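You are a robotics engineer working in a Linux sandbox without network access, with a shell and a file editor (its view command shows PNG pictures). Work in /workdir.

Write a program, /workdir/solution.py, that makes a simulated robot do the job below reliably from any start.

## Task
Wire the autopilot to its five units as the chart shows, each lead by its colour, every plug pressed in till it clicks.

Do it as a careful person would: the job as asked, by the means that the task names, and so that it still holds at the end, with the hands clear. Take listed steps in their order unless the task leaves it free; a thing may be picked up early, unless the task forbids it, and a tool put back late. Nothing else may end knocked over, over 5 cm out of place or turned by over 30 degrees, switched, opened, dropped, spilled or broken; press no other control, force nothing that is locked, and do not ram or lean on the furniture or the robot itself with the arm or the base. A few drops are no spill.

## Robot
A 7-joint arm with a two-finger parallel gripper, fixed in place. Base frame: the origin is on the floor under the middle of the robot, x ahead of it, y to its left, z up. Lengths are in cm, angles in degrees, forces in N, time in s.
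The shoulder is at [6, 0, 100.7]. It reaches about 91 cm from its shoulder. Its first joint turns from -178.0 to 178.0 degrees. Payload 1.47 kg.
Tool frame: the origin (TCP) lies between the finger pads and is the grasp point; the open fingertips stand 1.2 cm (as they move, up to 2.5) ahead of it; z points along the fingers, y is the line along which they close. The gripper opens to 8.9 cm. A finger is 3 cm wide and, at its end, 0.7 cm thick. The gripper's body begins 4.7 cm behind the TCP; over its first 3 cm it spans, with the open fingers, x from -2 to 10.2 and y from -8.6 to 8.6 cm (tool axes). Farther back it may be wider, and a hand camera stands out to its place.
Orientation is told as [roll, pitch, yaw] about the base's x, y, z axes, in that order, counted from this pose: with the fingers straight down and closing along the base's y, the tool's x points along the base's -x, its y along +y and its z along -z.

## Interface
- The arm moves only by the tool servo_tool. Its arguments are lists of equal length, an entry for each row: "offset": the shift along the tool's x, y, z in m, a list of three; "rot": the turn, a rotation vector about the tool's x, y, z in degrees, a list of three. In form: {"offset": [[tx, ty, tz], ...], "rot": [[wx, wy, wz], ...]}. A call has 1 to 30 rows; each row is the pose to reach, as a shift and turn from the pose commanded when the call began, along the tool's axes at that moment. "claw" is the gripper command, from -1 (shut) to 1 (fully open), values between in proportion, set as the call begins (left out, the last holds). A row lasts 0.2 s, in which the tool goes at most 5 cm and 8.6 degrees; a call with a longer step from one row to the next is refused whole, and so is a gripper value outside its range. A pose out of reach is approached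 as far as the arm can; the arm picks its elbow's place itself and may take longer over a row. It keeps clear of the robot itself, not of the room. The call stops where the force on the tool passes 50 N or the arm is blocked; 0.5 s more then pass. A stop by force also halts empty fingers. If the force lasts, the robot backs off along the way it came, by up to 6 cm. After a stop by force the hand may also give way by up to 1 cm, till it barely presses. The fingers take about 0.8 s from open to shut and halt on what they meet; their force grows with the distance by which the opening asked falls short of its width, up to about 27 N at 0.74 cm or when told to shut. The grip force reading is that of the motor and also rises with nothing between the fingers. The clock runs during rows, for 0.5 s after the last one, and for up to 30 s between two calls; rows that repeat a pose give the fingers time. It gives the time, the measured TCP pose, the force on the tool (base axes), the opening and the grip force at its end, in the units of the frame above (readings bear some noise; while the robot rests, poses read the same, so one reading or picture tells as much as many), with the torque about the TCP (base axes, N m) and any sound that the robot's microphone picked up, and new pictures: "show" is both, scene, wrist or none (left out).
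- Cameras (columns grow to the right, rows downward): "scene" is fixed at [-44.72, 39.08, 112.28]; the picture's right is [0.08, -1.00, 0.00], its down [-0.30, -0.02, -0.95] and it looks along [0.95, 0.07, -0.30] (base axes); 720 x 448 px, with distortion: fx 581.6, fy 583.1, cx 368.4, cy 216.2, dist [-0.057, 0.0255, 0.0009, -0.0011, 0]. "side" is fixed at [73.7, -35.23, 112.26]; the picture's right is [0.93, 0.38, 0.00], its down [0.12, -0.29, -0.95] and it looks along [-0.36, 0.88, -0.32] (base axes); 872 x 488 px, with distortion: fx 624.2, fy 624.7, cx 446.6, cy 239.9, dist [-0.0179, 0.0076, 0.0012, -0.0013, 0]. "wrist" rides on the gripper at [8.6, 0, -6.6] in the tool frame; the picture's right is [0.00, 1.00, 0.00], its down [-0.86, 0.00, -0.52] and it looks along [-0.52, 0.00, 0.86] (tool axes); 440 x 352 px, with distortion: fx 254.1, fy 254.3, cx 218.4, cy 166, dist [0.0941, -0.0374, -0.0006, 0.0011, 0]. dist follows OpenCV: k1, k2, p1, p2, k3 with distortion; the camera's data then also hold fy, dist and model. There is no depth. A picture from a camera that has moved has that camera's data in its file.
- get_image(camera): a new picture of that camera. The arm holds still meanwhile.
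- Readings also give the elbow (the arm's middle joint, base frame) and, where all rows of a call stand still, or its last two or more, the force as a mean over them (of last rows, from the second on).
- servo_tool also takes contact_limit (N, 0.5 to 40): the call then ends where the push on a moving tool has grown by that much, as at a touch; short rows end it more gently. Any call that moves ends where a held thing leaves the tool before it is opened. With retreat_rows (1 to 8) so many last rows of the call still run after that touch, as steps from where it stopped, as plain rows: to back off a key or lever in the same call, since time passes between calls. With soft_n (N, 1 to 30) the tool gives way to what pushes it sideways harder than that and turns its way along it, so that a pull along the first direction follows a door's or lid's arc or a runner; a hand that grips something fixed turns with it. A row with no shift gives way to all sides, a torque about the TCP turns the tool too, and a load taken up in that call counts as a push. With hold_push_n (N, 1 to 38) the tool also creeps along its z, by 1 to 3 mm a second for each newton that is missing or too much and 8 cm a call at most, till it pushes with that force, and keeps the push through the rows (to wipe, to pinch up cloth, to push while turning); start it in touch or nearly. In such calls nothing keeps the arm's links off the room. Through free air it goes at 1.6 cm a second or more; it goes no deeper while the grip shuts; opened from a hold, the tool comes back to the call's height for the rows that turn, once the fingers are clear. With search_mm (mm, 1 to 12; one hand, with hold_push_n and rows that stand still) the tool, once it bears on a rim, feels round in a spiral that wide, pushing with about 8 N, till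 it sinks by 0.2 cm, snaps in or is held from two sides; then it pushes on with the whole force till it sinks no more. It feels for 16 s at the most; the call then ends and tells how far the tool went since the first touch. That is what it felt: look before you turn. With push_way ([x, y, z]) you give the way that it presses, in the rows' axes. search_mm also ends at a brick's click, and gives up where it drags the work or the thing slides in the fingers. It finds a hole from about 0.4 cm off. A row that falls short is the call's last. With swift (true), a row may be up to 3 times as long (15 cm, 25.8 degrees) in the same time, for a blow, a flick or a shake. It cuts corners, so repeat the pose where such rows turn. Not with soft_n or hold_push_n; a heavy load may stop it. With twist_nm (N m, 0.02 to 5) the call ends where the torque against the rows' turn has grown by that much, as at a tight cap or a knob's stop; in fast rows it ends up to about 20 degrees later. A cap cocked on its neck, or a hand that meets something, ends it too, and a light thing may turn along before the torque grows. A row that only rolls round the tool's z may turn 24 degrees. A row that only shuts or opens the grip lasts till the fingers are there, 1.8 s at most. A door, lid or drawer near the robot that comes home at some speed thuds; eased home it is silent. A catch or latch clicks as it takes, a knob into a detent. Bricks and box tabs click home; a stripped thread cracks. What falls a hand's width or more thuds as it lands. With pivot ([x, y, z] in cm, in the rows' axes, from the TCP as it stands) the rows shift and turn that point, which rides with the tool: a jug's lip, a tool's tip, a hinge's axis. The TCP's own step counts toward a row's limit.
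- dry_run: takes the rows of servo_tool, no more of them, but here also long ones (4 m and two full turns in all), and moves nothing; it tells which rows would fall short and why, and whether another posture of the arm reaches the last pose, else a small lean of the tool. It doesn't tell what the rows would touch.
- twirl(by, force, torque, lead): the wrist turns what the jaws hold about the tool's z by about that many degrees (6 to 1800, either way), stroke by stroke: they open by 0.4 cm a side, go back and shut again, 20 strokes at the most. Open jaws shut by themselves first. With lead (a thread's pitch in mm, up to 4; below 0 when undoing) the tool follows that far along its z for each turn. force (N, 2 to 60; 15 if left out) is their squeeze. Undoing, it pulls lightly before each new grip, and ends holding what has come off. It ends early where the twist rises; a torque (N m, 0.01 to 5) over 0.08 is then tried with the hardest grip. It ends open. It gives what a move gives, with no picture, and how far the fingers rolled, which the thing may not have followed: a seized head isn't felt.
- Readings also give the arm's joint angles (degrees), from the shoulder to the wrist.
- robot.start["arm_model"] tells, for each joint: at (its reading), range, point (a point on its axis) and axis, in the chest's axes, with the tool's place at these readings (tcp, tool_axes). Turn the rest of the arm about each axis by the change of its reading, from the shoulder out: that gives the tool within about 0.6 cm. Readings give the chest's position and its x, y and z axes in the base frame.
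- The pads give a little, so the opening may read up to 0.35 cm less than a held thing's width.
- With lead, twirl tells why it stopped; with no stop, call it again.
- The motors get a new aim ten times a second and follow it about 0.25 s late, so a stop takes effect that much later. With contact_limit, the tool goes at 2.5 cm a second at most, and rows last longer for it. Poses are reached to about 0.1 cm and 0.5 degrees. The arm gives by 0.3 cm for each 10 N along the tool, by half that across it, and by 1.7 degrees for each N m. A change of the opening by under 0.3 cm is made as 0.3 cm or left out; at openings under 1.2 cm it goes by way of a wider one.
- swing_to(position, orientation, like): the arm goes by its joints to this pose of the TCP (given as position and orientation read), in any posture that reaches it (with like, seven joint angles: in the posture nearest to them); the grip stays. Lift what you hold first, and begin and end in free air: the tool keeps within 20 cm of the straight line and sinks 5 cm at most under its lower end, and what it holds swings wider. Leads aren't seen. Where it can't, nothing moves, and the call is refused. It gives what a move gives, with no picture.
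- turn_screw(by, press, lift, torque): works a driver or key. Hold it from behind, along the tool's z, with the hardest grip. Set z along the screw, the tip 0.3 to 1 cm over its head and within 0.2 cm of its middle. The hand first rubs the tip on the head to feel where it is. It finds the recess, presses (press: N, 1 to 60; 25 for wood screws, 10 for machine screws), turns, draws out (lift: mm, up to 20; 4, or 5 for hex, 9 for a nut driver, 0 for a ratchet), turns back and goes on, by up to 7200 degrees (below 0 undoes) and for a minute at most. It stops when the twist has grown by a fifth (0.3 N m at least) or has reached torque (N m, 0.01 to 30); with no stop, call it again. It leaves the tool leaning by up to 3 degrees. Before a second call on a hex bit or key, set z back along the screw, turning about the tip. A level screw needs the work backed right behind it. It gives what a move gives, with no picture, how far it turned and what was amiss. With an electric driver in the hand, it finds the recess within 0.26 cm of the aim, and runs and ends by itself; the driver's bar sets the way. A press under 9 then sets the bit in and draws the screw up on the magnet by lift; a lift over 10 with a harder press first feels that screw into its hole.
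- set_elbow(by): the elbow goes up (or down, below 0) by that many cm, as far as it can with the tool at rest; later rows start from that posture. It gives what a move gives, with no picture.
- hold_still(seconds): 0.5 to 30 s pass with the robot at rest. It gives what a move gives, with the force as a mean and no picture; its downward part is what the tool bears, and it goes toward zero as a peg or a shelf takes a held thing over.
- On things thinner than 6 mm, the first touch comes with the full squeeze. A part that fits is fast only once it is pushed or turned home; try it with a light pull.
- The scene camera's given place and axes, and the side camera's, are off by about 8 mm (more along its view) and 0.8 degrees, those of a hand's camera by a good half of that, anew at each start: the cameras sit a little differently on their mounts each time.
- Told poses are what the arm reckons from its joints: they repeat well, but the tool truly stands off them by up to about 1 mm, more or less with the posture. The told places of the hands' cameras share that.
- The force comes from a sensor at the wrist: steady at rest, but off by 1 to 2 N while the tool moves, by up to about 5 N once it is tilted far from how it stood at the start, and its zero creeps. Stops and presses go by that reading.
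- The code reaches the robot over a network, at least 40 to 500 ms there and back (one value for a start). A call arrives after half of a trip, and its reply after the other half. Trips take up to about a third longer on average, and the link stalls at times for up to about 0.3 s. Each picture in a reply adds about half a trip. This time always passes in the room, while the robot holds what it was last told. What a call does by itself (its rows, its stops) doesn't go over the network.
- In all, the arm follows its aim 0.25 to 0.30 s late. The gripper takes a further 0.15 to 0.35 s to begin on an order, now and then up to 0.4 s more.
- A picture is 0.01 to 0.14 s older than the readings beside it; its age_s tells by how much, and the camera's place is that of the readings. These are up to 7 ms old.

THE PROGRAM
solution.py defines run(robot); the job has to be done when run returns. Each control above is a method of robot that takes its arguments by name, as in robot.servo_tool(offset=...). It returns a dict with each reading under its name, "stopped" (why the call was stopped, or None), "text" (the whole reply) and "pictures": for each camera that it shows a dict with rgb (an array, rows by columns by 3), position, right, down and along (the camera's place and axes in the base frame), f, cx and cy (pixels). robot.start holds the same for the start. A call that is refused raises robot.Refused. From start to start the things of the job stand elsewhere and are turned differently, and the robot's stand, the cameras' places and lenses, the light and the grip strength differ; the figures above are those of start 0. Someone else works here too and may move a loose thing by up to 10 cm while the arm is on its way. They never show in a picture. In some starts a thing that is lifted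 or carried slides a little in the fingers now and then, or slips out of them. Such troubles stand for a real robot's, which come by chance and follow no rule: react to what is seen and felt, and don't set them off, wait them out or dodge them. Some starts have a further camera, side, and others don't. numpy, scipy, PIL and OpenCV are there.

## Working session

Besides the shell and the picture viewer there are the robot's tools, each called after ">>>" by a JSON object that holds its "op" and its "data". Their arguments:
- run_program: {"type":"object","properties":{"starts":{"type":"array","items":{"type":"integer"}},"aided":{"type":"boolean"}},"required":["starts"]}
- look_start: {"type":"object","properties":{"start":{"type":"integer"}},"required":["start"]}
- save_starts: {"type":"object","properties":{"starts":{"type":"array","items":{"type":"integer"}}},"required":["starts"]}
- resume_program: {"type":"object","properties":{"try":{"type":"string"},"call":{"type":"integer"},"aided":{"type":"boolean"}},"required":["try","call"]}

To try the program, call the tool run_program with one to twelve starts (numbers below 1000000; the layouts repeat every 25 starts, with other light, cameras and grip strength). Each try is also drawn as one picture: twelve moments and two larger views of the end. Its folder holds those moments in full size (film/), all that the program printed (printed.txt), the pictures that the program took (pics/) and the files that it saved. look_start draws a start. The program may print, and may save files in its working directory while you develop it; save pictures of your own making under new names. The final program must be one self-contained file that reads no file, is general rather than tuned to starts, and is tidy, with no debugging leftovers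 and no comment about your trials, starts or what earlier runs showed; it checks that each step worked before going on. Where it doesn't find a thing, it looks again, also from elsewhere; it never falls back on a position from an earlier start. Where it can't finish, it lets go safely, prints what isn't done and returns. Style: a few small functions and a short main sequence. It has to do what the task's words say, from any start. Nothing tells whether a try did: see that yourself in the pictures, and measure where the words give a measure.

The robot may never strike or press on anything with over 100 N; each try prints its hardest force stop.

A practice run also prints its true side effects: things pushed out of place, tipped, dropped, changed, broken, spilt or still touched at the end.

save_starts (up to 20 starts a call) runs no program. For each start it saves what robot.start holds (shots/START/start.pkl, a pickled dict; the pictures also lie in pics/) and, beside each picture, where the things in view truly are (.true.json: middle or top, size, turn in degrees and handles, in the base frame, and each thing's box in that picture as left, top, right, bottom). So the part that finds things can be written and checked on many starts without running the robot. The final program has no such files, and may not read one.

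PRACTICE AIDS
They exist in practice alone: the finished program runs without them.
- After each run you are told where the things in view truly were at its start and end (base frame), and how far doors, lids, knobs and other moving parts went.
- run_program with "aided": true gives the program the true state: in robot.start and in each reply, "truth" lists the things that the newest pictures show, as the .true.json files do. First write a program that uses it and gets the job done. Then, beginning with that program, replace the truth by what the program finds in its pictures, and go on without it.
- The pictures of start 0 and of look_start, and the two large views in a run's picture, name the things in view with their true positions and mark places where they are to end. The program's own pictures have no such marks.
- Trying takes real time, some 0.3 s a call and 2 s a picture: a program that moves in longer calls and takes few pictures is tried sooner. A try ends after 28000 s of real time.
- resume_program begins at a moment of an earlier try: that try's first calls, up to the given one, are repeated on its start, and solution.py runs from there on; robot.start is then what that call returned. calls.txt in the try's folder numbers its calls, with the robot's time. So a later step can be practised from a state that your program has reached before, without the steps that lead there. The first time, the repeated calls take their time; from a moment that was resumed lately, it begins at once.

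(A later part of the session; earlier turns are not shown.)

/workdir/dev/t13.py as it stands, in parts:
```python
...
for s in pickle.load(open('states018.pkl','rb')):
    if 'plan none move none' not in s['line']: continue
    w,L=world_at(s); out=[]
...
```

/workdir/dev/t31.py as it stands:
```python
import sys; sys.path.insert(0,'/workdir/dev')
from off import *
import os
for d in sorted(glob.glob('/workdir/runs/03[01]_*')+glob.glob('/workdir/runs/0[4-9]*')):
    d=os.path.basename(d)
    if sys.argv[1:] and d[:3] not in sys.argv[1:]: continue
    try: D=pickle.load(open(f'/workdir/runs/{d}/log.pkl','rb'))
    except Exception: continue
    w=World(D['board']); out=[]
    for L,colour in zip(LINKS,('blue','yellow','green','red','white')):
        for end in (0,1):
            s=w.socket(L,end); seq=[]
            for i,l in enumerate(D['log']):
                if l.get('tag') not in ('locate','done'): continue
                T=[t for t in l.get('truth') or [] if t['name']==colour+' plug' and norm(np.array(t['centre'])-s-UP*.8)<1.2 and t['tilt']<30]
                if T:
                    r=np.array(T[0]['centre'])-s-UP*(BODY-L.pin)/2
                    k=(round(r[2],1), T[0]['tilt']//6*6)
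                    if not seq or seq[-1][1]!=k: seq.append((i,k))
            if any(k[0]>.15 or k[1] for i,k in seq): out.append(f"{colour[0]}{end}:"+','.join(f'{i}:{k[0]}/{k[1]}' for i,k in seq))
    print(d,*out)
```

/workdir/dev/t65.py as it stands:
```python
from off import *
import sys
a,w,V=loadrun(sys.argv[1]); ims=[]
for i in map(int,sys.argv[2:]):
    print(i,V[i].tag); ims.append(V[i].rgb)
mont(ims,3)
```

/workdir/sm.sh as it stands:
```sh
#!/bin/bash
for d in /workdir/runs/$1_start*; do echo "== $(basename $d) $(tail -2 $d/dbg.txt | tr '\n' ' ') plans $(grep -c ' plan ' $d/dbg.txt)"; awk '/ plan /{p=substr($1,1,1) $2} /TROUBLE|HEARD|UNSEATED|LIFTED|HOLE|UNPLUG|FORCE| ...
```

>>> {"op": "run_program", "data": {"starts": [325,327,330,332,333,337,341,342,343,346,347,348], "aided": true}}

```text
start 325: the program ran to its end; ended at 1974 s after 991 calls; force stops 0; side effects: none; picture: runs/055_start325/film.png
truly, at the start (base frame, cm): red lead middle [13.0, 65.5, 73.3]; red plug middle [18.3, 58.3, 73.6], turned -130.0 degrees; red plug middle [21.1, 61.6, 73.6], turned -130.0 degrees; blue lead middle [20.2, 69.3, 73.3]; blue plug middle [26.1, 62.6, 73.6], turned -124.0 degrees; blue plug middle [28.6, 66.2, 73.6], turned -124.0 degrees; yellow lead middle [23.9, 76.6, 73.3]; yellow plug middle [31.8, 72.0, 73.6], turned -106.0 degrees; yellow plug middle [33.0, 76.2, 73.6], turned -106.0 degrees; green lead middle [73.1, 28.7, 73.3]; green plug middle [65.1, 33.1, 73.6], turned 47.0 degrees; green plug middle [68.0, 36.4, 73.6], turned 47.0 degrees; white lead middle [65.2, 20.8, 73.3]; white plug middle [56.6, 24.0, 73.6], turned 56.0 degrees; white plug middle [59.1, 27.7, 73.6], turned 56.0 degrees
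truly, at the end (base frame, cm): red lead middle [35.7, 51.7, 81.9]; red plug middle [37.4, 46.2, 77.0], turned 172.0 degrees; red plug middle [29.0, 53.1, 76.8], turned 118.0 degrees; blue lead middle [40.2, 55.1, 81.9]; blue plug middle [34.7, 58.8, 76.7], turned 135.0 degrees; blue plug middle [40.6, 49.4, 77.1], turned -45.0 degrees; yellow lead middle [46.3, 51.2, 84.7]; yellow plug middle [43.6, 46.5, 76.9], turned 134.0 degrees; yellow plug middle [48.0, 50.8, 76.9], turned 135.0 degrees; green lead middle [50.2, 42.4, 79.7]; green plug middle [55.9, 37.5, 76.8], turned 167.0 degrees; green plug middle [46.6, 43.5, 76.8], turned -45.0 degrees; white lead middle [48.3, 39.0, 80.1]; white plug middle [43.4, 40.3, 76.8], turned 172.0 degrees; white plug middle [50.3, 31.9, 76.4], turned 167.0 degrees; wiring chart middle [64.9, 59.4, 87.5], turned -40.0 degrees

start 327: the program ran to its end; ended at 1748 s after 950 calls; force stops 0; side effects: none; picture: runs/055_start327/film.png
truly, at the start (base frame, cm): red lead middle [5.8, 50.9, 73.3]; red plug middle [10.1, 43.0, 73.6], turned -138.0 degrees; red plug middle [13.4, 45.9, 73.6], turned -138.0 degrees; blue lead middle [14.5, 56.6, 73.3]; blue plug middle [19.1, 48.8, 73.6], turned -135.0 degrees; blue plug middle [22.2, 52.0, 73.6], turned -135.0 degrees; yellow lead middle [20.0, 68.4, 73.3]; yellow plug middle [24.1, 60.2, 73.6], turned -139.0 degrees; yellow plug middle [27.5, 63.1, 73.6], turned -139.0 degrees; green lead middle [67.1, 14.0, 73.3]; green plug middle [60.1, 20.1, 73.6], turned 35.0 degrees; green plug middle [63.7, 22.6, 73.6], turned 35.0 degrees; white lead middle [65.0, 5.6, 73.3]; white plug middle [56.3, 8.5, 73.6], turned 58.0 degrees; white plug middle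 [58.6, 12.3, 73.6], turned 58.0 degrees; wiring chart middle [52.6, 50.9, 87.5], turned -50.0 degrees
truly, at the end (base frame, cm): red lead middle [28.8, 37.0, 80.9]; red plug middle [30.3, 32.0, 77.0], turned -142.0 degrees; red plug middle [22.0, 39.0, 76.8], turned 70.0 degrees; blue lead middle [33.4, 41.5, 82.5]; blue plug middle [33.6, 35.3, 77.1], turned 135.0 degrees; blue plug middle [27.6, 44.6, 76.7], turned 135.0 degrees; yellow lead middle [37.7, 38.1, 83.4]; yellow plug middle [36.6, 32.3, 76.9], turned 136.0 degrees; yellow plug middle [40.9, 36.7, 76.9], turned 135.0 degrees; green lead middle [45.5, 29.1, 79.8]; green plug middle [39.5, 29.3, 76.8], turned -113.0 degrees; green plug middle [48.9, 23.4, 76.8], turned 170.0 degrees; white lead middle [41.5, 24.5, 80.9]; white plug middle [36.3, 26.1, 76.8], turned 68.0 degrees; white plug middle [43.2, 17.8, 76.6], turned -172.0 degrees; wiring chart middle [52.6, 50.9, 87.5], turned -50.0 degrees

start 330: the program ran to its end; ended at 1610 s after 900 calls; force stops 0; side effects: none; picture: runs/055_start330/film.png
truly, at the start (base frame, cm): red lead middle [7.5, 42.0, 73.3]; red plug middle [11.9, 34.2, 73.6], turned -137.0 degrees; red plug middle [15.1, 37.2, 73.6], turned -137.0 degrees; blue lead middle [9.3, 53.1, 73.3]; blue plug middle [13.1, 45.0, 73.6], turned -140.0 degrees; blue plug middle [16.5, 47.8, 73.6], turned -140.0 degrees; yellow lead middle [18.5, 51.7, 73.3]; yellow plug middle [18.8, 42.4, 73.6], turned -150.0 degrees; yellow plug middle [22.6, 44.5, 73.6], turned -150.0 degrees; green lead middle [68.6, 12.9, 73.3]; green plug middle [59.5, 14.1, 73.6], turned 69.0 degrees; green plug middle [61.1, 18.2, 73.6], turned 69.0 degrees; white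 lead middle [60.7, 0.4, 73.3]; white plug middle [52.5, 4.7, 73.6], turned 49.0 degrees; white plug middle [55.5, 8.0, 73.6], turned 49.0 degrees; wiring chart middle [54.9, 40.4, 87.5], turned -46.0 degrees
truly, at the end (base frame, cm): red lead middle [28.1, 27.3, 79.5]; red plug middle [30.3, 25.0, 77.0], turned 175.0 degrees; red plug middle [22.0, 31.9, 76.8], turned 28.0 degrees; blue lead middle [31.6, 30.5, 79.2]; blue plug middle [33.6, 28.2, 77.1], turned -46.0 degrees; blue plug middle [27.6, 37.5, 76.7], turned 134.0 degrees; yellow lead middle [41.8, 24.6, 79.0]; yellow plug middle [40.9, 29.6, 76.9], turned 135.0 degrees; yellow plug middle [36.6, 25.2, 76.9], turned 135.0 degrees; green lead middle [45.1, 21.3, 79.6]; green plug middle [48.8, 16.3, 76.8], turned -152.0 degrees; green plug middle [39.5, 22.3, 76.8], turned 27.0 degrees; white lead middle [43.0, 16.4, 81.1]; white plug middle [36.3, 19.0, 76.8], turned -173.0 degrees; white plug middle [43.2, 10.7, 76.4], turned 154.0 degrees; wiring chart middle [54.9, 40.4, 87.5], turned -46.0 degrees

start 332: the program ran to its end; ended at 1504 s after 898 calls; force stops 0; side effects: none; picture: runs/055_start332/film.png
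truly, at the start (base frame, cm): red lead middle [16.3, 44.9, 73.3]; red plug middle [22.5, 38.4, 73.6], turned -123.0 degrees; red plug middle [24.9, 42.1, 73.6], turned -123.0 degrees; blue lead middle [20.3, 56.1, 73.3]; blue plug middle [26.8, 49.9, 73.6], turned -119.0 degrees; blue plug middle [28.9, 53.7, 73.6], turned -119.0 degrees; yellow lead middle [33.6, 64.1, 73.3]; yellow plug middle [35.3, 55.0, 73.6], turned -155.0 degrees; yellow plug middle [39.3, 56.9, 73.6], turned -155.0 degrees; green lead middle [73.2, 3.1, 73.3]; green plug middle [66.4, 9.2, 73.6], turned 35.0 degrees; green plug middle [70.0, 11.7, 73.6], turned 35.0 degrees; white lead middle [64.7, -1.0, 73.3]; white plug middle [57.0, 4.0, 73.6], turned 43.0 degrees; white plug middle [60.2, 7.0, 73.6], turned 43.0 degrees; wiring chart middle [64.2, 41.4, 87.5], turned -57.0 degrees
truly, at the end (base frame, cm): red lead middle [38.2, 35.3, 81.2]; red plug middle [40.9, 28.5, 77.0], turned 156.0 degrees; red plug middle [32.6, 35.4, 76.8], turned 46.0 degrees; blue lead middle [44.4, 37.3, 80.4]; blue plug middle [44.2, 31.7, 77.1], turned 135.0 degrees; blue plug middle [38.2, 41.0, 76.7], turned 134.0 degrees; yellow lead middle [53.2, 31.6, 83.1]; yellow plug middle [51.5, 33.2, 76.9], turned 135.0 degrees; yellow plug middle [47.2, 28.8, 76.9], turned 136.0 degrees; green lead middle [56.4, 25.7, 81.7]; green plug middle [50.1, 25.8, 76.8], turned -129.0 degrees; green plug middle [59.5, 19.9, 76.8], turned -169.0 degrees; white lead middle [52.5, 20.8, 81.1]; white plug middle [46.9, 22.5, 76.8], turned -173.0 degrees; white plug middle [53.8, 14.2, 76.4], turned 177.0 degrees; wiring chart middle [64.2, 41.4, 87.5], turned -57.0 degrees

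start 333: the program ran to its end; ended at 1444 s after 840 calls; force stops 0; side effects: none; picture: runs/055_start333/film.png
truly, at the start (base frame, cm): red lead middle [12.7, 57.2, 73.3]; red plug middle [14.9, 48.5, 73.6], turned -153.0 degrees; red plug middle [18.8, 50.5, 73.6], turned -153.0 degrees; blue lead middle [16.3, 61.7, 73.3]; blue plug middle [21.0, 54.0, 73.6], turned -134.0 degrees; blue plug middle [24.0, 57.2, 73.6], turned -134.0 degrees; yellow lead middle [25.5, 71.1, 73.3]; yellow plug middle [29.1, 62.7, 73.6], turned -143.0 degrees; yellow plug middle [32.6, 65.4, 73.6], turned -143.0 degrees; green lead middle [65.4, 12.5, 73.3]; green plug middle [59.4, 19.6, 73.6], turned 26.0 degrees; green plug middle [63.4, 21.5, 73.6], turned 26.0 degrees; white lead middle [64.6, 7.8, 73.4]; white plug middle [55.6, 10.7, 73.6], turned 60.0 degrees; white plug middle [58.3, 14.4, 73.6], turned 58.0 degrees; wiring chart middle [55.5, 49.7, 87.5], turned -48.0 degrees
truly, at the end (base frame, cm): red lead middle [32.6, 40.4, 80.6]; red plug middle [33.9, 35.6, 77.0], turned 172.0 degrees; red plug middle [25.5, 42.5, 76.8], turned 87.0 degrees; blue lead middle [37.1, 44.1, 83.2]; blue plug middle [37.1, 38.8, 77.1], turned 135.0 degrees; blue plug middle [31.2, 48.1, 76.7], turned 135.0 degrees; yellow lead middle [40.5, 42.1, 82.0]; yellow plug middle [40.1, 35.9, 76.9], turned 136.0 degrees; yellow plug middle [44.5, 40.2, 76.9], turned 135.0 degrees; green lead middle [49.3, 32.6, 82.1]; green plug middle [43.1, 32.9, 76.8], turned -143.0 degrees; green plug middle [52.4, 26.9, 76.8], turned 166.0 degrees; white lead middle [44.5, 28.2, 79.5]; white plug middle [39.8, 29.6, 76.8], turned -158.0 degrees; white plug middle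 [46.7, 21.3, 76.4], turned 164.0 degrees; wiring chart middle [55.5, 49.7, 87.5], turned -48.0 degrees

start 337: the program ran to its end; ended at 1805 s after 1035 calls; force stops 0; side effects: none; picture: runs/055_start337/film.png
truly, at the start (base frame, cm): red lead middle [5.7, 49.2, 73.3]; red plug middle [11.6, 42.4, 73.6], turned -126.0 degrees; red plug middle [14.1, 45.9, 73.6], turned -126.0 degrees; blue lead middle [13.6, 57.2, 73.3]; blue plug middle [18.1, 49.5, 73.6], turned -135.0 degrees; blue plug middle [21.2, 52.6, 73.6], turned -135.0 degrees; yellow lead middle [18.8, 62.4, 73.3]; yellow plug middle [24.0, 54.8, 73.6], turned -131.0 degrees; yellow plug middle [26.9, 58.1, 73.6], turned -131.0 degrees; green lead middle [61.0, 8.2, 73.3]; green plug middle [56.2, 16.0, 73.6], turned 18.0 degrees; green plug middle [60.3, 17.4, 73.6], turned 18.0 degrees; white lead middle [58.1, 1.4, 73.3]; white plug middle [50.4, 6.4, 73.6], turned 44.0 degrees; white plug middle [53.6, 9.5, 73.6], turned 44.0 degrees; wiring chart middle [47.6, 52.7, 87.5], turned -42.0 degrees
truly, at the end (base frame, cm): red lead middle [28.7, 36.1, 79.6]; red plug middle [30.3, 32.0, 77.0], turned 172.0 degrees; red plug middle [22.0, 39.0, 76.8], turned 40.0 degrees; blue lead middle [33.2, 41.5, 82.7]; blue plug middle [33.6, 35.3, 77.0], turned 135.0 degrees; blue plug middle [27.6, 44.6, 76.7], turned 135.0 degrees; yellow lead middle [42.8, 35.0, 82.3]; yellow plug middle [40.9, 36.7, 76.9], turned 135.0 degrees; yellow plug middle [36.6, 32.3, 76.9], turned 136.0 degrees; green lead middle [45.7, 28.8, 82.5]; green plug middle [39.5, 29.3, 76.8], turned -116.0 degrees; green plug middle [48.9, 23.4, 76.8], turned -165.0 degrees; white lead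 middle [38.5, 22.2, 78.6]; white plug middle [36.3, 26.1, 76.8], turned -157.0 degrees; white plug middle [43.2, 17.7, 76.4], turned -164.0 degrees; wiring chart middle [47.6, 52.7, 87.5], turned -42.0 degrees

start 341: the program ran to its end; ended at 5666 s after 2902 calls; force stops 1, the hardest at 51 N; side effects: ap green lead is still touched; picture: runs/055_start341/film.png
truly, at the start (base frame, cm): red lead middle [20.6, 45.8, 73.3]; red plug middle [24.3, 37.6, 73.6], turned -142.0 degrees; red plug middle [27.8, 40.3, 73.6], turned -142.0 degrees; blue lead middle [26.1, 51.8, 73.3]; blue plug middle [30.9, 44.2, 73.6], turned -133.0 degrees; blue plug middle [33.9, 47.4, 73.6], turned -133.0 degrees; yellow lead middle [42.4, 55.1, 73.3]; yellow plug middle [48.1, 47.9, 73.6], turned -127.0 degrees; yellow plug middle [50.8, 51.4, 73.6], turned -127.0 degrees; green lead middle [79.7, 6.3, 73.3]; green plug middle [70.7, 8.2, 73.6], turned 65.0 degrees; green plug middle [72.6, 12.1, 73.6], turned 65.0 degrees; white lead middle [70.1, -4.2, 73.3]; white plug middle [62.4, 0.8, 73.6], turned 44.0 degrees; white plug middle [65.6, 3.8, 73.6], turned 44.0 degrees; wiring chart middle [73.1, 38.5, 87.5], turned -44.0 degrees
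truly, at the end (base frame, cm): red lead middle [42.9, 29.5, 79.7]; red plug middle [44.5, 25.0, 77.0], turned 144.0 degrees; red plug middle [36.1, 31.9, 76.8], turned 76.0 degrees; blue lead middle [47.9, 33.5, 80.1]; blue plug middle [47.7, 28.2, 77.1], turned 136.0 degrees; blue plug middle [41.8, 37.6, 76.7], turned 134.0 degrees; yellow lead middle [57.0, 27.1, 81.6]; yellow plug middle [55.1, 29.6, 76.9], turned 135.0 degrees; yellow plug middle [50.7, 25.2, 76.9], turned 134.0 degrees; green lead middle [65.2, 15.5, 84.2]; green plug middle [65.0, 7.8, 73.7], turned -19.0 degrees; green plug middle [67.6, 20.4, 84.5], turned 104.0 degrees; white lead middle [50.5, 15.3, 80.9]; white plug middle [50.4, 19.0, 76.8], turned -87.0 degrees; white plug middle [57.3, 10.7, 76.4], turned 153.0 degrees; wiring chart middle [73.1, 38.5, 87.5], turned -44.0 degrees

start 342: the program ran to its end; ended at 1569 s after 730 calls; force stops 0; side effects: none; picture: runs/055_start342/film.png
truly, at the start (base frame, cm): red lead middle [16.8, 48.1, 73.3]; red plug middle [22.1, 40.9, 73.6], turned -130.0 degrees; red plug middle [25.0, 44.2, 73.6], turned -130.0 degrees; blue lead middle [25.0, 52.7, 73.3]; blue plug middle [29.4, 44.9, 73.6], turned -136.0 degrees; blue plug middle [32.6, 47.9, 73.6], turned -136.0 degrees; yellow lead middle [27.8, 58.9, 73.3]; yellow plug middle [34.3, 52.4, 73.6], turned -123.0 degrees; yellow plug middle [36.4, 56.0, 73.6], turned -118.0 degrees; green lead middle [78.9, 12.2, 73.3]; green plug middle [69.7, 12.1, 73.6], turned 77.0 degrees; green plug middle [70.7, 16.4, 73.6], turned 77.0 degrees; white lead middle [66.0, 1.9, 73.3]; white plug middle [57.9, 6.4, 73.6], turned 47.0 degrees; white plug middle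 [60.9, 9.6, 73.6], turned 47.0 degrees; wiring chart middle [66.8, 39.0, 87.5], turned -42.0 degrees
truly, at the end (base frame, cm): red lead middle [38.1, 35.5, 81.3]; red plug middle [40.9, 28.5, 77.0], turned 158.0 degrees; red plug middle [32.6, 35.4, 76.8], turned 73.0 degrees; blue lead middle [44.4, 37.7, 80.9]; blue plug middle [44.2, 31.8, 77.1], turned 135.0 degrees; blue plug middle [38.2, 41.0, 76.7], turned 134.0 degrees; yellow lead middle [52.2, 32.0, 84.1]; yellow plug middle [51.5, 33.1, 76.9], turned 135.0 degrees; yellow plug middle [47.1, 28.7, 76.9], turned 135.0 degrees; green lead middle [56.1, 25.7, 80.6]; green plug middle [50.1, 25.8, 76.8], turned -98.0 degrees; green plug middle [59.5, 19.9, 76.8], turned 113.0 degrees; white lead middle [52.5, 20.8, 81.0]; white plug middle [46.9, 22.5, 76.8], turned -172.0 degrees; white plug middle [53.8, 14.2, 76.4], turned -174.0 degrees; wiring chart middle [66.8, 39.0, 87.5], turned -42.0 degrees

start 343: the program ran to its end; ended at 1555 s after 764 calls; force stops 0; side effects: none; picture: runs/055_start343/film.png
truly, at the start (base frame, cm): red lead middle [14.8, 50.5, 73.3]; red plug middle [21.3, 44.3, 73.6], turned -120.0 degrees; red plug middle [23.5, 48.1, 73.6], turned -120.0 degrees; blue lead middle [24.3, 52.1, 73.3]; blue plug middle [29.6, 44.8, 73.6], turned -130.0 degrees; blue plug middle [32.4, 48.2, 73.6], turned -130.0 degrees; yellow lead middle [35.0, 64.6, 73.3]; yellow plug middle [35.4, 55.4, 73.6], turned -164.0 degrees; yellow plug middle [39.6, 56.6, 73.6], turned -164.0 degrees; green lead middle [73.8, 8.8, 73.3]; green plug middle [66.8, 14.7, 73.6], turned 36.0 degrees; green plug middle [70.4, 17.3, 73.6], turned 36.0 degrees; white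 lead middle [68.5, -3.9, 73.3]; white plug middle [62.8, 3.3, 73.6], turned 25.0 degrees; white plug middle [66.8, 5.1, 73.6], turned 25.0 degrees
truly, at the end (base frame, cm): red lead middle [38.2, 35.4, 81.3]; red plug middle [40.9, 28.5, 77.0], turned 157.0 degrees; red plug middle [32.6, 35.4, 76.8], turned 47.0 degrees; blue lead middle [44.3, 37.5, 81.2]; blue plug middle [44.2, 31.7, 77.1], turned 135.0 degrees; blue plug middle [38.2, 41.0, 76.7], turned 134.0 degrees; yellow lead middle [52.5, 31.4, 80.1]; yellow plug middle [51.6, 33.2, 76.9], turned 135.0 degrees; yellow plug middle [47.2, 28.8, 76.9], turned -44.0 degrees; green lead middle [56.2, 25.7, 81.4]; green plug middle [50.1, 25.8, 76.8], turned -127.0 degrees; green plug middle [59.5, 19.9, 76.8], turned -167.0 degrees; white lead middle [52.5, 20.8, 81.1]; white plug middle [46.9, 22.5, 76.8], turned -172.0 degrees; white plug middle [53.8, 14.2, 76.4], turned 177.0 degrees; wiring chart middle [64.9, 45.0, 87.5], turned -52.0 degrees

start 346: the program ran to its end; ended at 1792 s after 984 calls; force stops 0; side effects: none; picture: runs/055_start346/film.png
truly, at the start (base frame, cm): red lead middle [15.1, 41.5, 73.3]; red plug middle [20.8, 34.5, 73.6], turned -127.0 degrees; red plug middle [23.4, 38.0, 73.6], turned -127.0 degrees; blue lead middle [20.6, 50.1, 73.3]; blue plug middle [25.2, 42.4, 73.6], turned -135.0 degrees; blue plug middle [28.3, 45.5, 73.6], turned -135.0 degrees; yellow lead middle [37.7, 56.3, 73.3]; yellow plug middle [42.6, 48.5, 73.6], turned -133.0 degrees; yellow plug middle [45.7, 51.7, 73.6], turned -133.0 degrees; green lead middle [73.0, 0.8, 73.3]; green plug middle [64.8, 5.0, 73.6], turned 49.0 degrees; green plug middle [67.7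, 8.4, 73.6], turned 49.0 degrees; white lead middle [67.7, -2.8, 73.3]; white plug middle [59.0, 0.0, 73.6], turned 58.0 degrees; white plug middle [61.3, 3.8, 73.6], turned 58.0 degrees; wiring chart middle [67.5, 29.5, 87.5], turned -46.0 degrees
truly, at the end (base frame, cm): red lead middle [36.0, 28.3, 80.4]; red plug middle [37.4, 24.9, 77.0], turned 132.0 degrees; red plug middle [29.1, 31.9, 76.8], turned 95.0 degrees; blue lead middle [35.9, 34.5, 78.6]; blue plug middle [40.7, 28.2, 77.1], turned 136.0 degrees; blue plug middle [34.7, 37.6, 76.7], turned -45.0 degrees; yellow lead middle [47.8, 29.1, 84.5]; yellow plug middle [48.0, 29.6, 76.9], turned 136.0 degrees; yellow plug middle [43.6, 25.2, 76.9], turned 135.0 degrees; green lead middle [52.6, 21.7, 82.4]; green plug middle [46.6, 22.3, 76.8], turned -130.0 degrees; green plug middle [55.9, 16.3, 76.8], turned 169.0 degrees; white lead middle [50.4, 16.2, 81.2]; white plug middle [43.3, 19.0, 76.8], turned -173.0 degrees; white plug middle [50.3, 10.7, 76.4], turned 154.0 degrees; wiring chart middle [67.5, 29.5, 87.5], turned -46.0 degrees
solution.py:1638: RuntimeWarning: invalid value encountered in arcsin
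  return f"c{p.cost:.0f} g{g.cost:.0f} a{np.degrees(np.arcsin(g.held[2,2])):.0f}{'B' if g.held[0,2]>0 else 'A'} b{g.bend:.0f} w{g.across} at{loc(g.plug[:3,3])} y{np.degrees(np.arctan2(*(inv(w.board)@g.plug)[1::-1,2])):.0f} dip{-np.degrees(np.arcsin(g.plug[2,2])):.0f} roll{np.degrees(np.arcsin(g.plug[2,1])):.0f}" + (f" rest{loc(p.rest)} y{np.degrees(np.arctan2(*(inv(w.board)@p.stops[-1]@g.held)[1::-1,2])):.0f}" if p.rest is not None else '')  #D

start 347: the program ran to its end; ended at 1469 s after 819 calls; force stops 0; side effects: none; picture: runs/055_start347/film.png
truly, at the start (base frame, cm): red lead middle [24.8, 45.2, 73.3]; red plug middle [29.7, 37.6, 73.6], turned -133.0 degrees; red plug middle [32.7, 40.8, 73.6], turned -133.0 degrees; blue lead middle [29.9, 52.8, 73.3]; blue plug middle [35.9, 46.1, 73.6], turned -124.0 degrees; blue plug middle [38.3, 49.7, 73.6], turned -124.0 degrees; yellow lead middle [37.1, 64.1, 73.3]; yellow plug middle [40.9, 55.8, 73.6], turned -141.0 degrees; yellow plug middle [44.3, 58.5, 73.6], turned -141.0 degrees; green lead middle [82.4, 5.9, 73.3]; green plug middle [74.1, 9.9, 73.6], turned 50.0 degrees; green plug middle [76.9, 13.3, 73.6], turned 50.0 degrees; white lead middle [76.4, -0.6, 73.3]; white plug middle [68.7, 4.5, 73.6], turned 43.0 degrees; white plug middle [72.0, 7.5, 73.6], turned 43.0 degrees
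truly, at the end (base frame, cm): red lead middle [45.2, 35.4, 81.3]; red plug middle [48.0, 28.5, 77.0], turned 173.0 degrees; red plug middle [39.7, 35.4, 76.8], turned 43.0 degrees; blue lead middle [51.4, 37.4, 81.2]; blue plug middle [51.2, 31.7, 77.1], turned 136.0 degrees; blue plug middle [45.3, 41.1, 76.7], turned 134.0 degrees; yellow lead middle [55.4, 35.2, 80.4]; yellow plug middle [54.2, 28.8, 76.8], turned 135.0 degrees; yellow plug middle [58.6, 33.2, 76.9], turned 134.0 degrees; green lead middle [62.3, 20.8, 79.4]; green plug middle [57.2, 25.8, 76.8], turned -112.0 degrees; green plug middle [66.5, 19.9, 76.8], turned 108.0 degrees; white lead middle [60.0, 21.1, 80.1]; white plug middle [60.9, 14.2, 76.4], turned 132.0 degrees; white plug middle [53.9, 22.5, 76.8], turned 95.0 degrees; wiring chart middle [62.2, 54.3, 87.5], turned -45.0 degrees

start 348: the program ran to its end; ended at 5345 s after 2529 calls; force stops 2, the hardest at 50 N; side effects: none; picture: runs/055_start348/film.png
truly, at the start (base frame, cm): red lead middle [15.2, 34.8, 73.3]; red plug middle [21.0, 27.9, 73.6], turned -126.0 degrees; red plug middle [23.6, 31.4, 73.6], turned -126.0 degrees; blue lead middle [17.6, 44.1, 73.3]; blue plug middle [23.3, 37.2, 73.6], turned -126.0 degrees; blue plug middle [25.9, 40.7, 73.6], turned -126.0 degrees; yellow lead middle [39.8, 51.3, 73.3]; yellow plug middle [39.2, 42.2, 73.6], turned -170.0 degrees; yellow plug middle [43.5, 42.9, 73.6], turned -170.0 degrees; green lead middle [71.1, -1.2, 73.3]; green plug middle [61.9, -0.1, 73.6], turned 70.0 degrees; green plug middle [63.5, 4.0, 73.6], turned 70.0 degrees; white lead middle [64.4, -12.7, 73.3]; white plug middle [56.6, -7.9, 73.6], turned 45.0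 degrees; white plug middle [59.7, -4.8, 73.6], turned 45.0 degrees; wiring chart middle [64.8, 26.3, 87.5], turned -39.0 degrees
truly, at the end (base frame, cm): red lead middle [35.5, 24.6, 80.2]; red plug middle [29.1, 24.8, 76.8], turned -156.0 degrees; red plug middle [37.4, 17.9, 77.0], turned -102.0 degrees; blue lead middle [36.6, 24.3, 81.0]; blue plug middle [40.6, 21.2, 77.1], turned 136.0 degrees; blue plug middle [34.9, 30.5, 77.5], turned 175.0 degrees; yellow lead middle [49.5, 17.8, 80.4]; yellow plug middle [48.0, 22.5, 76.9], turned -44.0 degrees; yellow plug middle [43.6, 18.1, 76.9], turned 134.0 degrees; green lead middle [52.5, 14.8, 79.5]; green plug middle [46.6, 15.2, 76.8], turned -130.0 degrees; green plug middle [55.9, 9.3, 76.8], turned -169.0 degrees; white lead middle [49.0, 10.3, 80.3]; white plug middle [43.3, 11.9, 76.8], turned -173.0 degrees; white plug middle [50.3, 3.6, 76.4], turned 140.0 degrees; wiring chart middle [64.8, 26.3, 87.5], turned -39.0 degrees
```

```bash
cd /workdir; ./sm.sh 055 | cut -c1-420; grep -h -E "lifts|LIFTED" runs/055_start327/dbg.txt; (cd dev; python3 t31.py 055 | grep :)
```

```text
== 055_start325 All five leads are wired. t 1973.5  plans 19
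b0:HEARD pop x1;b0:HOLE x1;b1:HOLE x1;b1:UNPLUG x1;y0:is in the way x1;
== 055_start327 All five leads are wired. t 1747.2  plans 13
g1:HOLE x1;w0:HOLE x1;w1:HOLE x1;w1:plug did not click x2;w1:rise x8;y0:BYFEEL x1;y0:refused x1;
== 055_start330 All five leads are wired. t 1609.6  plans 16
b1:jammed x2;g0:HOLE x1;w0:HOLE x1;w1:BYFEEL x4;w1:refused x2;y0:HEARD pop x1;y1:UNPLUG x1;y1:jammed x2;y1:plug is out of x2;
== 055_start332 All five leads are wired. t 1504.1  plans 12
y1:plug did not click x1;
== 055_start333 All five leads are wired. t 1444.1  plans 12
b1:BYFEEL x1;b1:refused x1;y1:plug did not click x1;
== 055_start337 All five leads are wired. t 1804.2  plans 12
b0:HOLE x1;g0:HOLE x1;g1:plug did not click x2;w1:HOLE x1;
== 055_start341 Not wired: HEIGHT t 5665.9  plans 44
b1:HEARD pop x2;g0:FORCE x1;g0:HEARD pop x1;g0:HEARD thud x5;g0:HOLE x1;g0:LIFTED x1;g0:TEASE x3;g0:UNPLUG x1;g0:arm was stopped: the x3;g0:grip missed the plug x11;g0:is in the way x1;g0:plug did not click x9;g0:plug is not where x1;g0:rise x4;w1:HEARD pop x1;w1:HOLE x1;w1:LIFTED x2;w1:UNPLUG x2;w1:plug did not click x1;
== 055_start342 All five leads are wired. t 1568.1  plans 11
r0:HOLE x1;
== 055_start343 All five leads are wired. t 1554.0  plans 12
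b1:plug is not where x1;w0:HOLE x1;
== 055_start346 All five leads are wired. t 1791.8  plans 15
b0:UNPLUG x1;b0:grip missed the plug x1;b0:jammed x2;b1:BYFEEL x17;b1:refused x5;r0:HEARD pop x1;r1:BYFEEL x1;r1:HEARD pop x1;r1:UNSEATED b0 x1;r1:plug did not click x1;r1:refused x1;w1:HOLE x1;w1:LIFTED x1;
== 055_start347 All five leads are wired. t 1468.9  plans 13
b0:HOLE x1;
== 055_start348 Not wired: GPS t 5344.7  plans 48
b0:HEARD pop x2;b0:arm was stopped: the x1;b0:plug did not click x1;b0:plug is not where x1;b1:HEARD pop x3;b1:HOLE x7;b1:UNPLUG x2;b1:UNSEATED y0 x1;b1:UNSEATED y1 x1;b1:grip missed the plug x2;b1:is in the way x2;b1:jammed x2;b1:plug did not click x1;b1:plug is not where x2;w1:LIFTED x1;w1:UNPLUG x1;y0:HEARD pop x4;y0:grip missed the plug x1;y0:jammed x4;y0:plug did not click x2;y1:BYFEEL x2;y1:FORCE x2;y1:LIFTED x
   lifts 10 b0 5/0.08 b1 7/0.06 g0 5/0.04 g1 7/0.04 r0 5/0.06 r1 7/0.02 w0 5/0.16 w1 8/-0.00 y0 6/0.02 y1 10/-0.20 []
055_start341 g0:65:0.4/0,73:0.1/0,99:-0.0/0,171:0.1/0,196:-0.0/0,213:0.1/0,248:-0.0/0,325:0.1/0 w1:137:0.2/0,220:-0.0/0
055_start346 r0:71:-0.0/0,79:0.1/0,86:0.2/0,138:-0.0/0
055_start348 b0:49:0.0/0,355:0.8/6
```

```bash
cd /workdir && grep -E "^green|^white|^red|TROUBLE|HEARD|UNPLUG|UNSEAT|NOPLUG|TEASE|FORCE|put|LIFT|lifts|rise|blocked" runs/055_start341/dbg.txt | sed -E 's/ move none//; s/TROUBLE //; s/; the commanded.*//' | cut -c1-110 | head -75
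```

```text
green 0 plan none move c8 g0 a-0B b1 w1.2 at[26  4] y-160 dip-0 roll-0 rest[24  2] y120 t 573.4 n 55
   put c8 g0 a-0B b1 w1.2 at[26  4] y-161 dip-0 roll-0 rest[24  2] y119
green 0 plan c12 g4 a55B b-1 w1.2 at[25  9] y135 dip-0 roll-0 rest[34  5] y95 t 651.6 n 61
  the plug did not click t 830.6
green 0 plan c17 g1 a60B b1 w1.2 at[31  5] y-12 dip10 roll0 rest[29 13] y9 t 864.5 n 69
  the plug did not click t 926.9
   put c7 g1 a60B b1 w1.2 at[31  5] y-12 dip10 roll-0 rest[31  5] y18
green 0 plan c33 g10 a23A b1 w1.2 at[30  5] y-62 dip21 roll0 rest[31 14] y-31 t 977.3 n 77
   blocked [ 0.01  0.21 -0.46]
  something is in the way of the fingers t 1004.0
green 0 plan none move c10 g5 a-20B b1 w1.2 at[31  5] y-58 dip-0 roll0 rest[25  3] y-3 t 1040.9 n 83
   put c10 g5 a-20B b1 w1.2 at[31  5] y-61 dip-0 roll0 rest[25  3] y-6
green 0 plan c29 g7 a19A b1 w1.2 at[24  0] y-61 dip0 roll0 rest[29 13] y-72 t 1121.7 n 89
  the grip missed the plug t 1156.5
green 0 plan c30 g7 a19A b1 w1.2 at[24 -1] y-86 dip0 roll0 rest[34  5] y-72 t 1195.3 n 95
  the plug did not click t 1269.0
   put c15 g7 a19A b1 w1.2 at[24 -1] y-86 dip0 roll0 rest[24  4] y-6
green 0 plan c17 g2 a60B b1 w1.2 at[24  3] y-23 dip37 roll0 rest[29 13] y9 t 1324.1 n 103
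  the plug did not click t 1518.9
   put c7 g2 a60B b1 w1.2 at[24  3] y-23 dip37 roll0 rest[26  5] y7
green 0 plan none move c18 g11 a-0B b0 w1.2 at[20  6] y-83 dip0 roll0 rest[26  4] y-3 t 1570.8 n 111
   put c17 g11 a-0B b0 w1.2 at[20  6] y-83 dip0 roll0 rest[26  4] y-3
red 0 plan c7 g0 a14A b1 w1.2 at[-26  -3] y-7 dip-0 roll0 rest[-31   6] y-141 t 1632.1 n 113
red 1 plan c8 g0 a28A b-1 w1.2 at[-28   7] y178 dip20 roll-0 t 1734.7 n 120
white 0 plan c5 g0 a14A b-1 w1.2 at[25 -3] y-178 dip0 roll-0 rest[25  9] y-84 t 1838.5 n 127
white 1 plan c5 g0 a14A b1 w1.2 at[29 10] y20 dip0 roll0 t 1946.2 n 134
  LIFTED 10 b0 5/0.06 b1 7/0.08 r0 5/0.08 r1 6/0.06 w0 5/0.04 w1 8/0.22 y0 5/0.06 y1 8/0.08 ['w1', 'b1']
  UNPLUG blue 1
   HEARD pop 2164.1
green 0 plan c30 g13 a43A b1 w1.2 at[25  3] y-47 dip-0 roll0 rest[31 14] y96 t 2209.0 n 157
  the grip missed the plug t 2238.5
green 0 plan none move c3 g0 a0A b1 w1.2 at[25  2] y-57 dip-0 roll0 rest[33 -2] y-2 t 2274.3 n 163
   put c3 g0 a-0A b1 w1.2 at[25  2] y-57 dip0 roll0 rest[33 -2] y-2
green 0 plan c19 g7 a45B b1 w1.2 at[32 -2] y-42 dip-0 roll0 rest[31 14] y42 t 2354.6 n 169
   HEARD thud 2400.0
  the arm was stopped: the held thing left the tool
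green 0 plan none move c22 g13 a20B b-1 w1.2 at[31 19] y122 dip-0 roll-0 rest[29  5] y92 t 2421.1 n 175
   put c20 g13 a20B b-1 w1.2 at[31 19] y123 dip-0 roll-0 rest[29  5] y93
green 0 plan c10 g4 a60B b-1 w1.2 at[29  4] y50 dip14 roll-0 rest[33 11] y9 t 2495.5 n 181
  the plug is not where it was seen t 2519.3
green 0 plan none move c1 g0 a-0B b-1 w1.2 at[31  1] y9 dip0 roll0 rest[33 -1] y9 t 2555.8 n 186
   put c1 g0 a-0B b-1 w1.2 at[31  1] y9 dip0 roll0 rest[33 -1] y9
green 0 plan c19 g14 a45B b-1 w1.2 at[33 -1] y7 dip0 roll0 rest[31 14] y-109 t 2633.9 n 192
  the plug did not click t 2737.6
   put c16 g14 a45B b-1 w1.2 at[33 -1] y9 dip0 roll0 rest[28 -1] y39
green 0 plan c22 g7 a50B b1 w1.2 at[31 -3] y-24 dip0 roll0 rest[31 14] y-89 t 2788.9 n 200
  the plug did not click t 2859.2
   put c11 g7 a50B b1 w1.2 at[31 -3] y-26 dip0 roll0 rest[33 -1] y4
green 0 plan c11 g1 a23A b-1 w1.2 at[31 -2] y5 dip12 roll0 rest[30 -1] y67 t 2910.2 n 208
   HEARD thud 2945.7
  the arm was stopped: the held thing left the tool
  UNPLUG white 1
white 1 plan c2 g0 a60B b-1 w1.2 at[ 4 -2] y0 dip90 roll0 t 2948.6 n 210
   HEARD pop 2982.2
  the plug did not click t 3113.5
   put none
white 1 plan c7 g0 a14A b-1 w1.2 at[ 9 -1] y-122 dip-3 roll0 t 3153.0 n 217
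  LIFTED 10 b0 5/0.08 b1 6/0.10 r0 5/0.08 r1 6/0.06 w0 5/0.04 w1 8/-0.00 y0 5/0.08 y1 7/-0.02 ['b1']
  UNPLUG blue 1
   HEARD pop 3437.8
green 0 plan c10 g4 a50B b-1 w1.2 at[37  5] y32 dip-0 roll0 rest[31 14] y117 t 3499.9 n 244
  the plug did not click t 3704.7
   put c7 g4 a50B b-1 w1.2 at[37  5] y32 dip-0 roll0 rest[31  3] y62
green 0 plan c11 g4 a50B b-1 w1.2 at[30  1] y53 dip-0 roll-0 rest[31 14] y152 t 3758.9 n 252
  the plug did not click t 3835.4
   put c6 g4 a50B b-1 w1.2 at[30  1] y54 dip-0 roll-0 rest[30  1] y54
green 0 plan c22 g14 a35A b-1 w1.2 at[29  0] y30 dip-0 roll0 rest[30 -1] y91 t 3888.9 n 260
  the grip missed the plug t 3930.7
green 0 plan none move c3 g2 a0B b-1 w1.2 at[30  1] y28 dip-0 roll0 rest[32 -1] y28 t 3965.6 n 266
   put c3 g2 a0B b-1 w1.2 at[30  1] y29 dip-0 roll0 rest[32 -1] y29
green 0 plan c17 g11 a50B b-1 w1.2 at[31 -1] y27 dip-0 roll0 rest[31 14] y-88 t 4050.4 n 272
  the plug did not click t 4135.3
   put c13 g11 a50B b-1 w1.2 at[31 -1] y28 dip-0 roll0 rest[31 -1] y58
green 0 plan c15 g7 a55B b-1 w1.2 at[29 -2] y33 dip-0 roll0 rest[30 -1] y95 t 4189.2 n 280
  the grip missed the plug t 4234.5
```

```bash
cd /workdir && awk '/^green 0/{n++} n>=1 && n<=8' runs/055_start341/dbg.txt | grep -v -E "^HEIGHT|wind" | cut -c1-150 | head -52; cd dev; python3 t65.py 055_start341 55 61 62 63 64 66
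```

```text
green 0 plan none move c8 g0 a-0B b1 w1.2 at[26  4] y-160 dip-0 roll-0 rest[24  2] y120 t 573.4 n 55
   ready 0.95 0.97 [-0.    0.04  0.04] true[-0.    0.04  0.14] tilt 90 vs 90
   grip 1.2 [ 0.    0.04 -0.02] true[-0.    0.    0.14] tilt 90 vs 90
   put c8 g0 a-0B b1 w1.2 at[26  4] y-161 dip-0 roll-0 rest[24  2] y119
   laid [-0.02  0.03  0.06]
green 0 plan c12 g4 a55B b-1 w1.2 at[25  9] y135 dip-0 roll-0 rest[34  5] y95 move none t 651.6 n 61
   ready 0.96 1.0 [-0.    0.04 -0.  ] true[-0.   -0.05  0.18] tilt 90 vs 90
   grip 1.11 [ 0.03  0.01 -0.06] true[-0.    0.03  0.18] tilt 89 vs 90
   then c12 g4 a55B b-1 w1.2 at[25  9] y135 dip-0 roll-0 rest[34  5] y-38
   hover 1.11 true[ 0.03 -0.01  0.23] tilt 1 vs 0
   felt [ 0.13 -0.69]
   press 22 False [-0.19 -0.09 -0.68] 0.1
   press 25 False [-0.13 -0.14 -0.87] 0.29
   press 28 False [ 0.06 -0.06 -0.94] 0.36
   felt [ 0.13 -0.69 -0.69 -0.69 -0.69 -0.06 -0.07 -0.08 -0.87]
   press 22 False [ 0.03 -0.05 -0.48] 0.24
   press 25 False [ 0.06 -0.19 -0.32] 0.08
   press 28 False [ 0.07 -0.19 -0.42] 0.18
   felt [ 0.13 -0.69 -0.69 -0.69 -0.69 -0.06 -0.07 -0.08 -0.87]
   failed true[-0.23 -0.08 -0.49] tilt 2 vs 2
  TROUBLE the plug did not click t 830.6
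green 0 plan c17 g1 a60B b1 w1.2 at[31  5] y-12 dip10 roll0 rest[29 13] y9 move none t 864.5 n 69
   ready 0.96 0.99 [ 0.   -0.07  0.01] true[0.05 0.05 0.02] tilt 79 vs 80
   grip 1.11 [-0.    0.01  0.01] true[0.05 0.03 0.02] tilt 79 vs 80
   then c16 g1 a60B b1 w1.2 at[31  5] y-12 dip10 roll-0 rest[29 13] y-97
   hover 1.17 true[ 0.21 -0.08 -0.75] tilt 9 vs 0
   felt [-0.92]
   failed true[ 0.17 -0.02 -0.98] tilt 13 vs 3
  TROUBLE the plug did not click t 926.9
   put c7 g1 a60B b1 w1.2 at[31  5] y-12 dip10 roll-0 rest[31  5] y18
   laid [0.02 0.02 0.  ]
green 0 plan c33 g10 a23A b1 w1.2 at[30  5] y-62 dip21 roll0 rest[31 14] y-31 move none t 977.3 n 77
   ready 0.92 0.98 [-0.    0.01  0.16] true[ 0.06  0.02 -0.18] tilt 72 vs 69
   blocked [ 0.01  0.21 -0.46]
  TROUBLE something is in the way of the fingers t 1004.0
green 0 plan none move c10 g5 a-20B b1 w1.2 at[31  5] y-58 dip-0 roll0 rest[25  3] y-3 t 1040.9 n 83
   ready 0.95 0.96 [-0.    0.03  0.12] true[-0.    0.04 -0.11] tilt 90 vs 90
   grip 1.11 [-0.01  0.03 -0.06] true[-0.    0.01 -0.12] tilt 88 vs 90
   put c10 g5 a-20B b1 w1.2 at[31  5] y-61 dip-0 roll0 rest[25  3] y-6
   laid [-0.02 -0.01 -0.02]
green 0 plan c29 g7 a19A b1 w1.2 at[24  0] y-61 dip0 roll0 rest[29 13] y-72 move none t 1121.7 n 89
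   ready 0.85 0.83 [-0.   -0.06  0.39] true[ 0.1   0.04 -0.4 ] tilt 82 vs 90
   grip 0.27 [-0.11  0.32 -0.61] true[0.1  0.87 0.05] tilt 93 vs 90
  TROUBLE the grip missed the plug t 1156.5
green 0 plan c30 g7 a19A b1 w1.2 at[24 -1] y-86 dip0 roll0 rest[34  5] y-72 move none t 1195.3 n 95
   ready 0.88 0.95 [-0.   -0.04 -0.01] true[-0.    0.11  0.18] tilt 90 vs 90
   grip 1.2 [ 0.02  0.02 -0.05] true[0.01 0.21 0.25] tilt 87 vs 90
   then c29 g7 a19A b1 w1.2 at[24 -1] y-86 dip0 roll0 rest[34  5] y-69
   hover 1.11 true[ 0.49 -0.03 -0.93] tilt 18 vs 1
   felt [-0.72]
   failed true[ 0.49 -0.02 -0.91] tilt 17 vs 0
  TROUBLE the plug did not click t 1269.0
55 ready
61 ready
62 grip
63 hover
64 failed
66 locate
```

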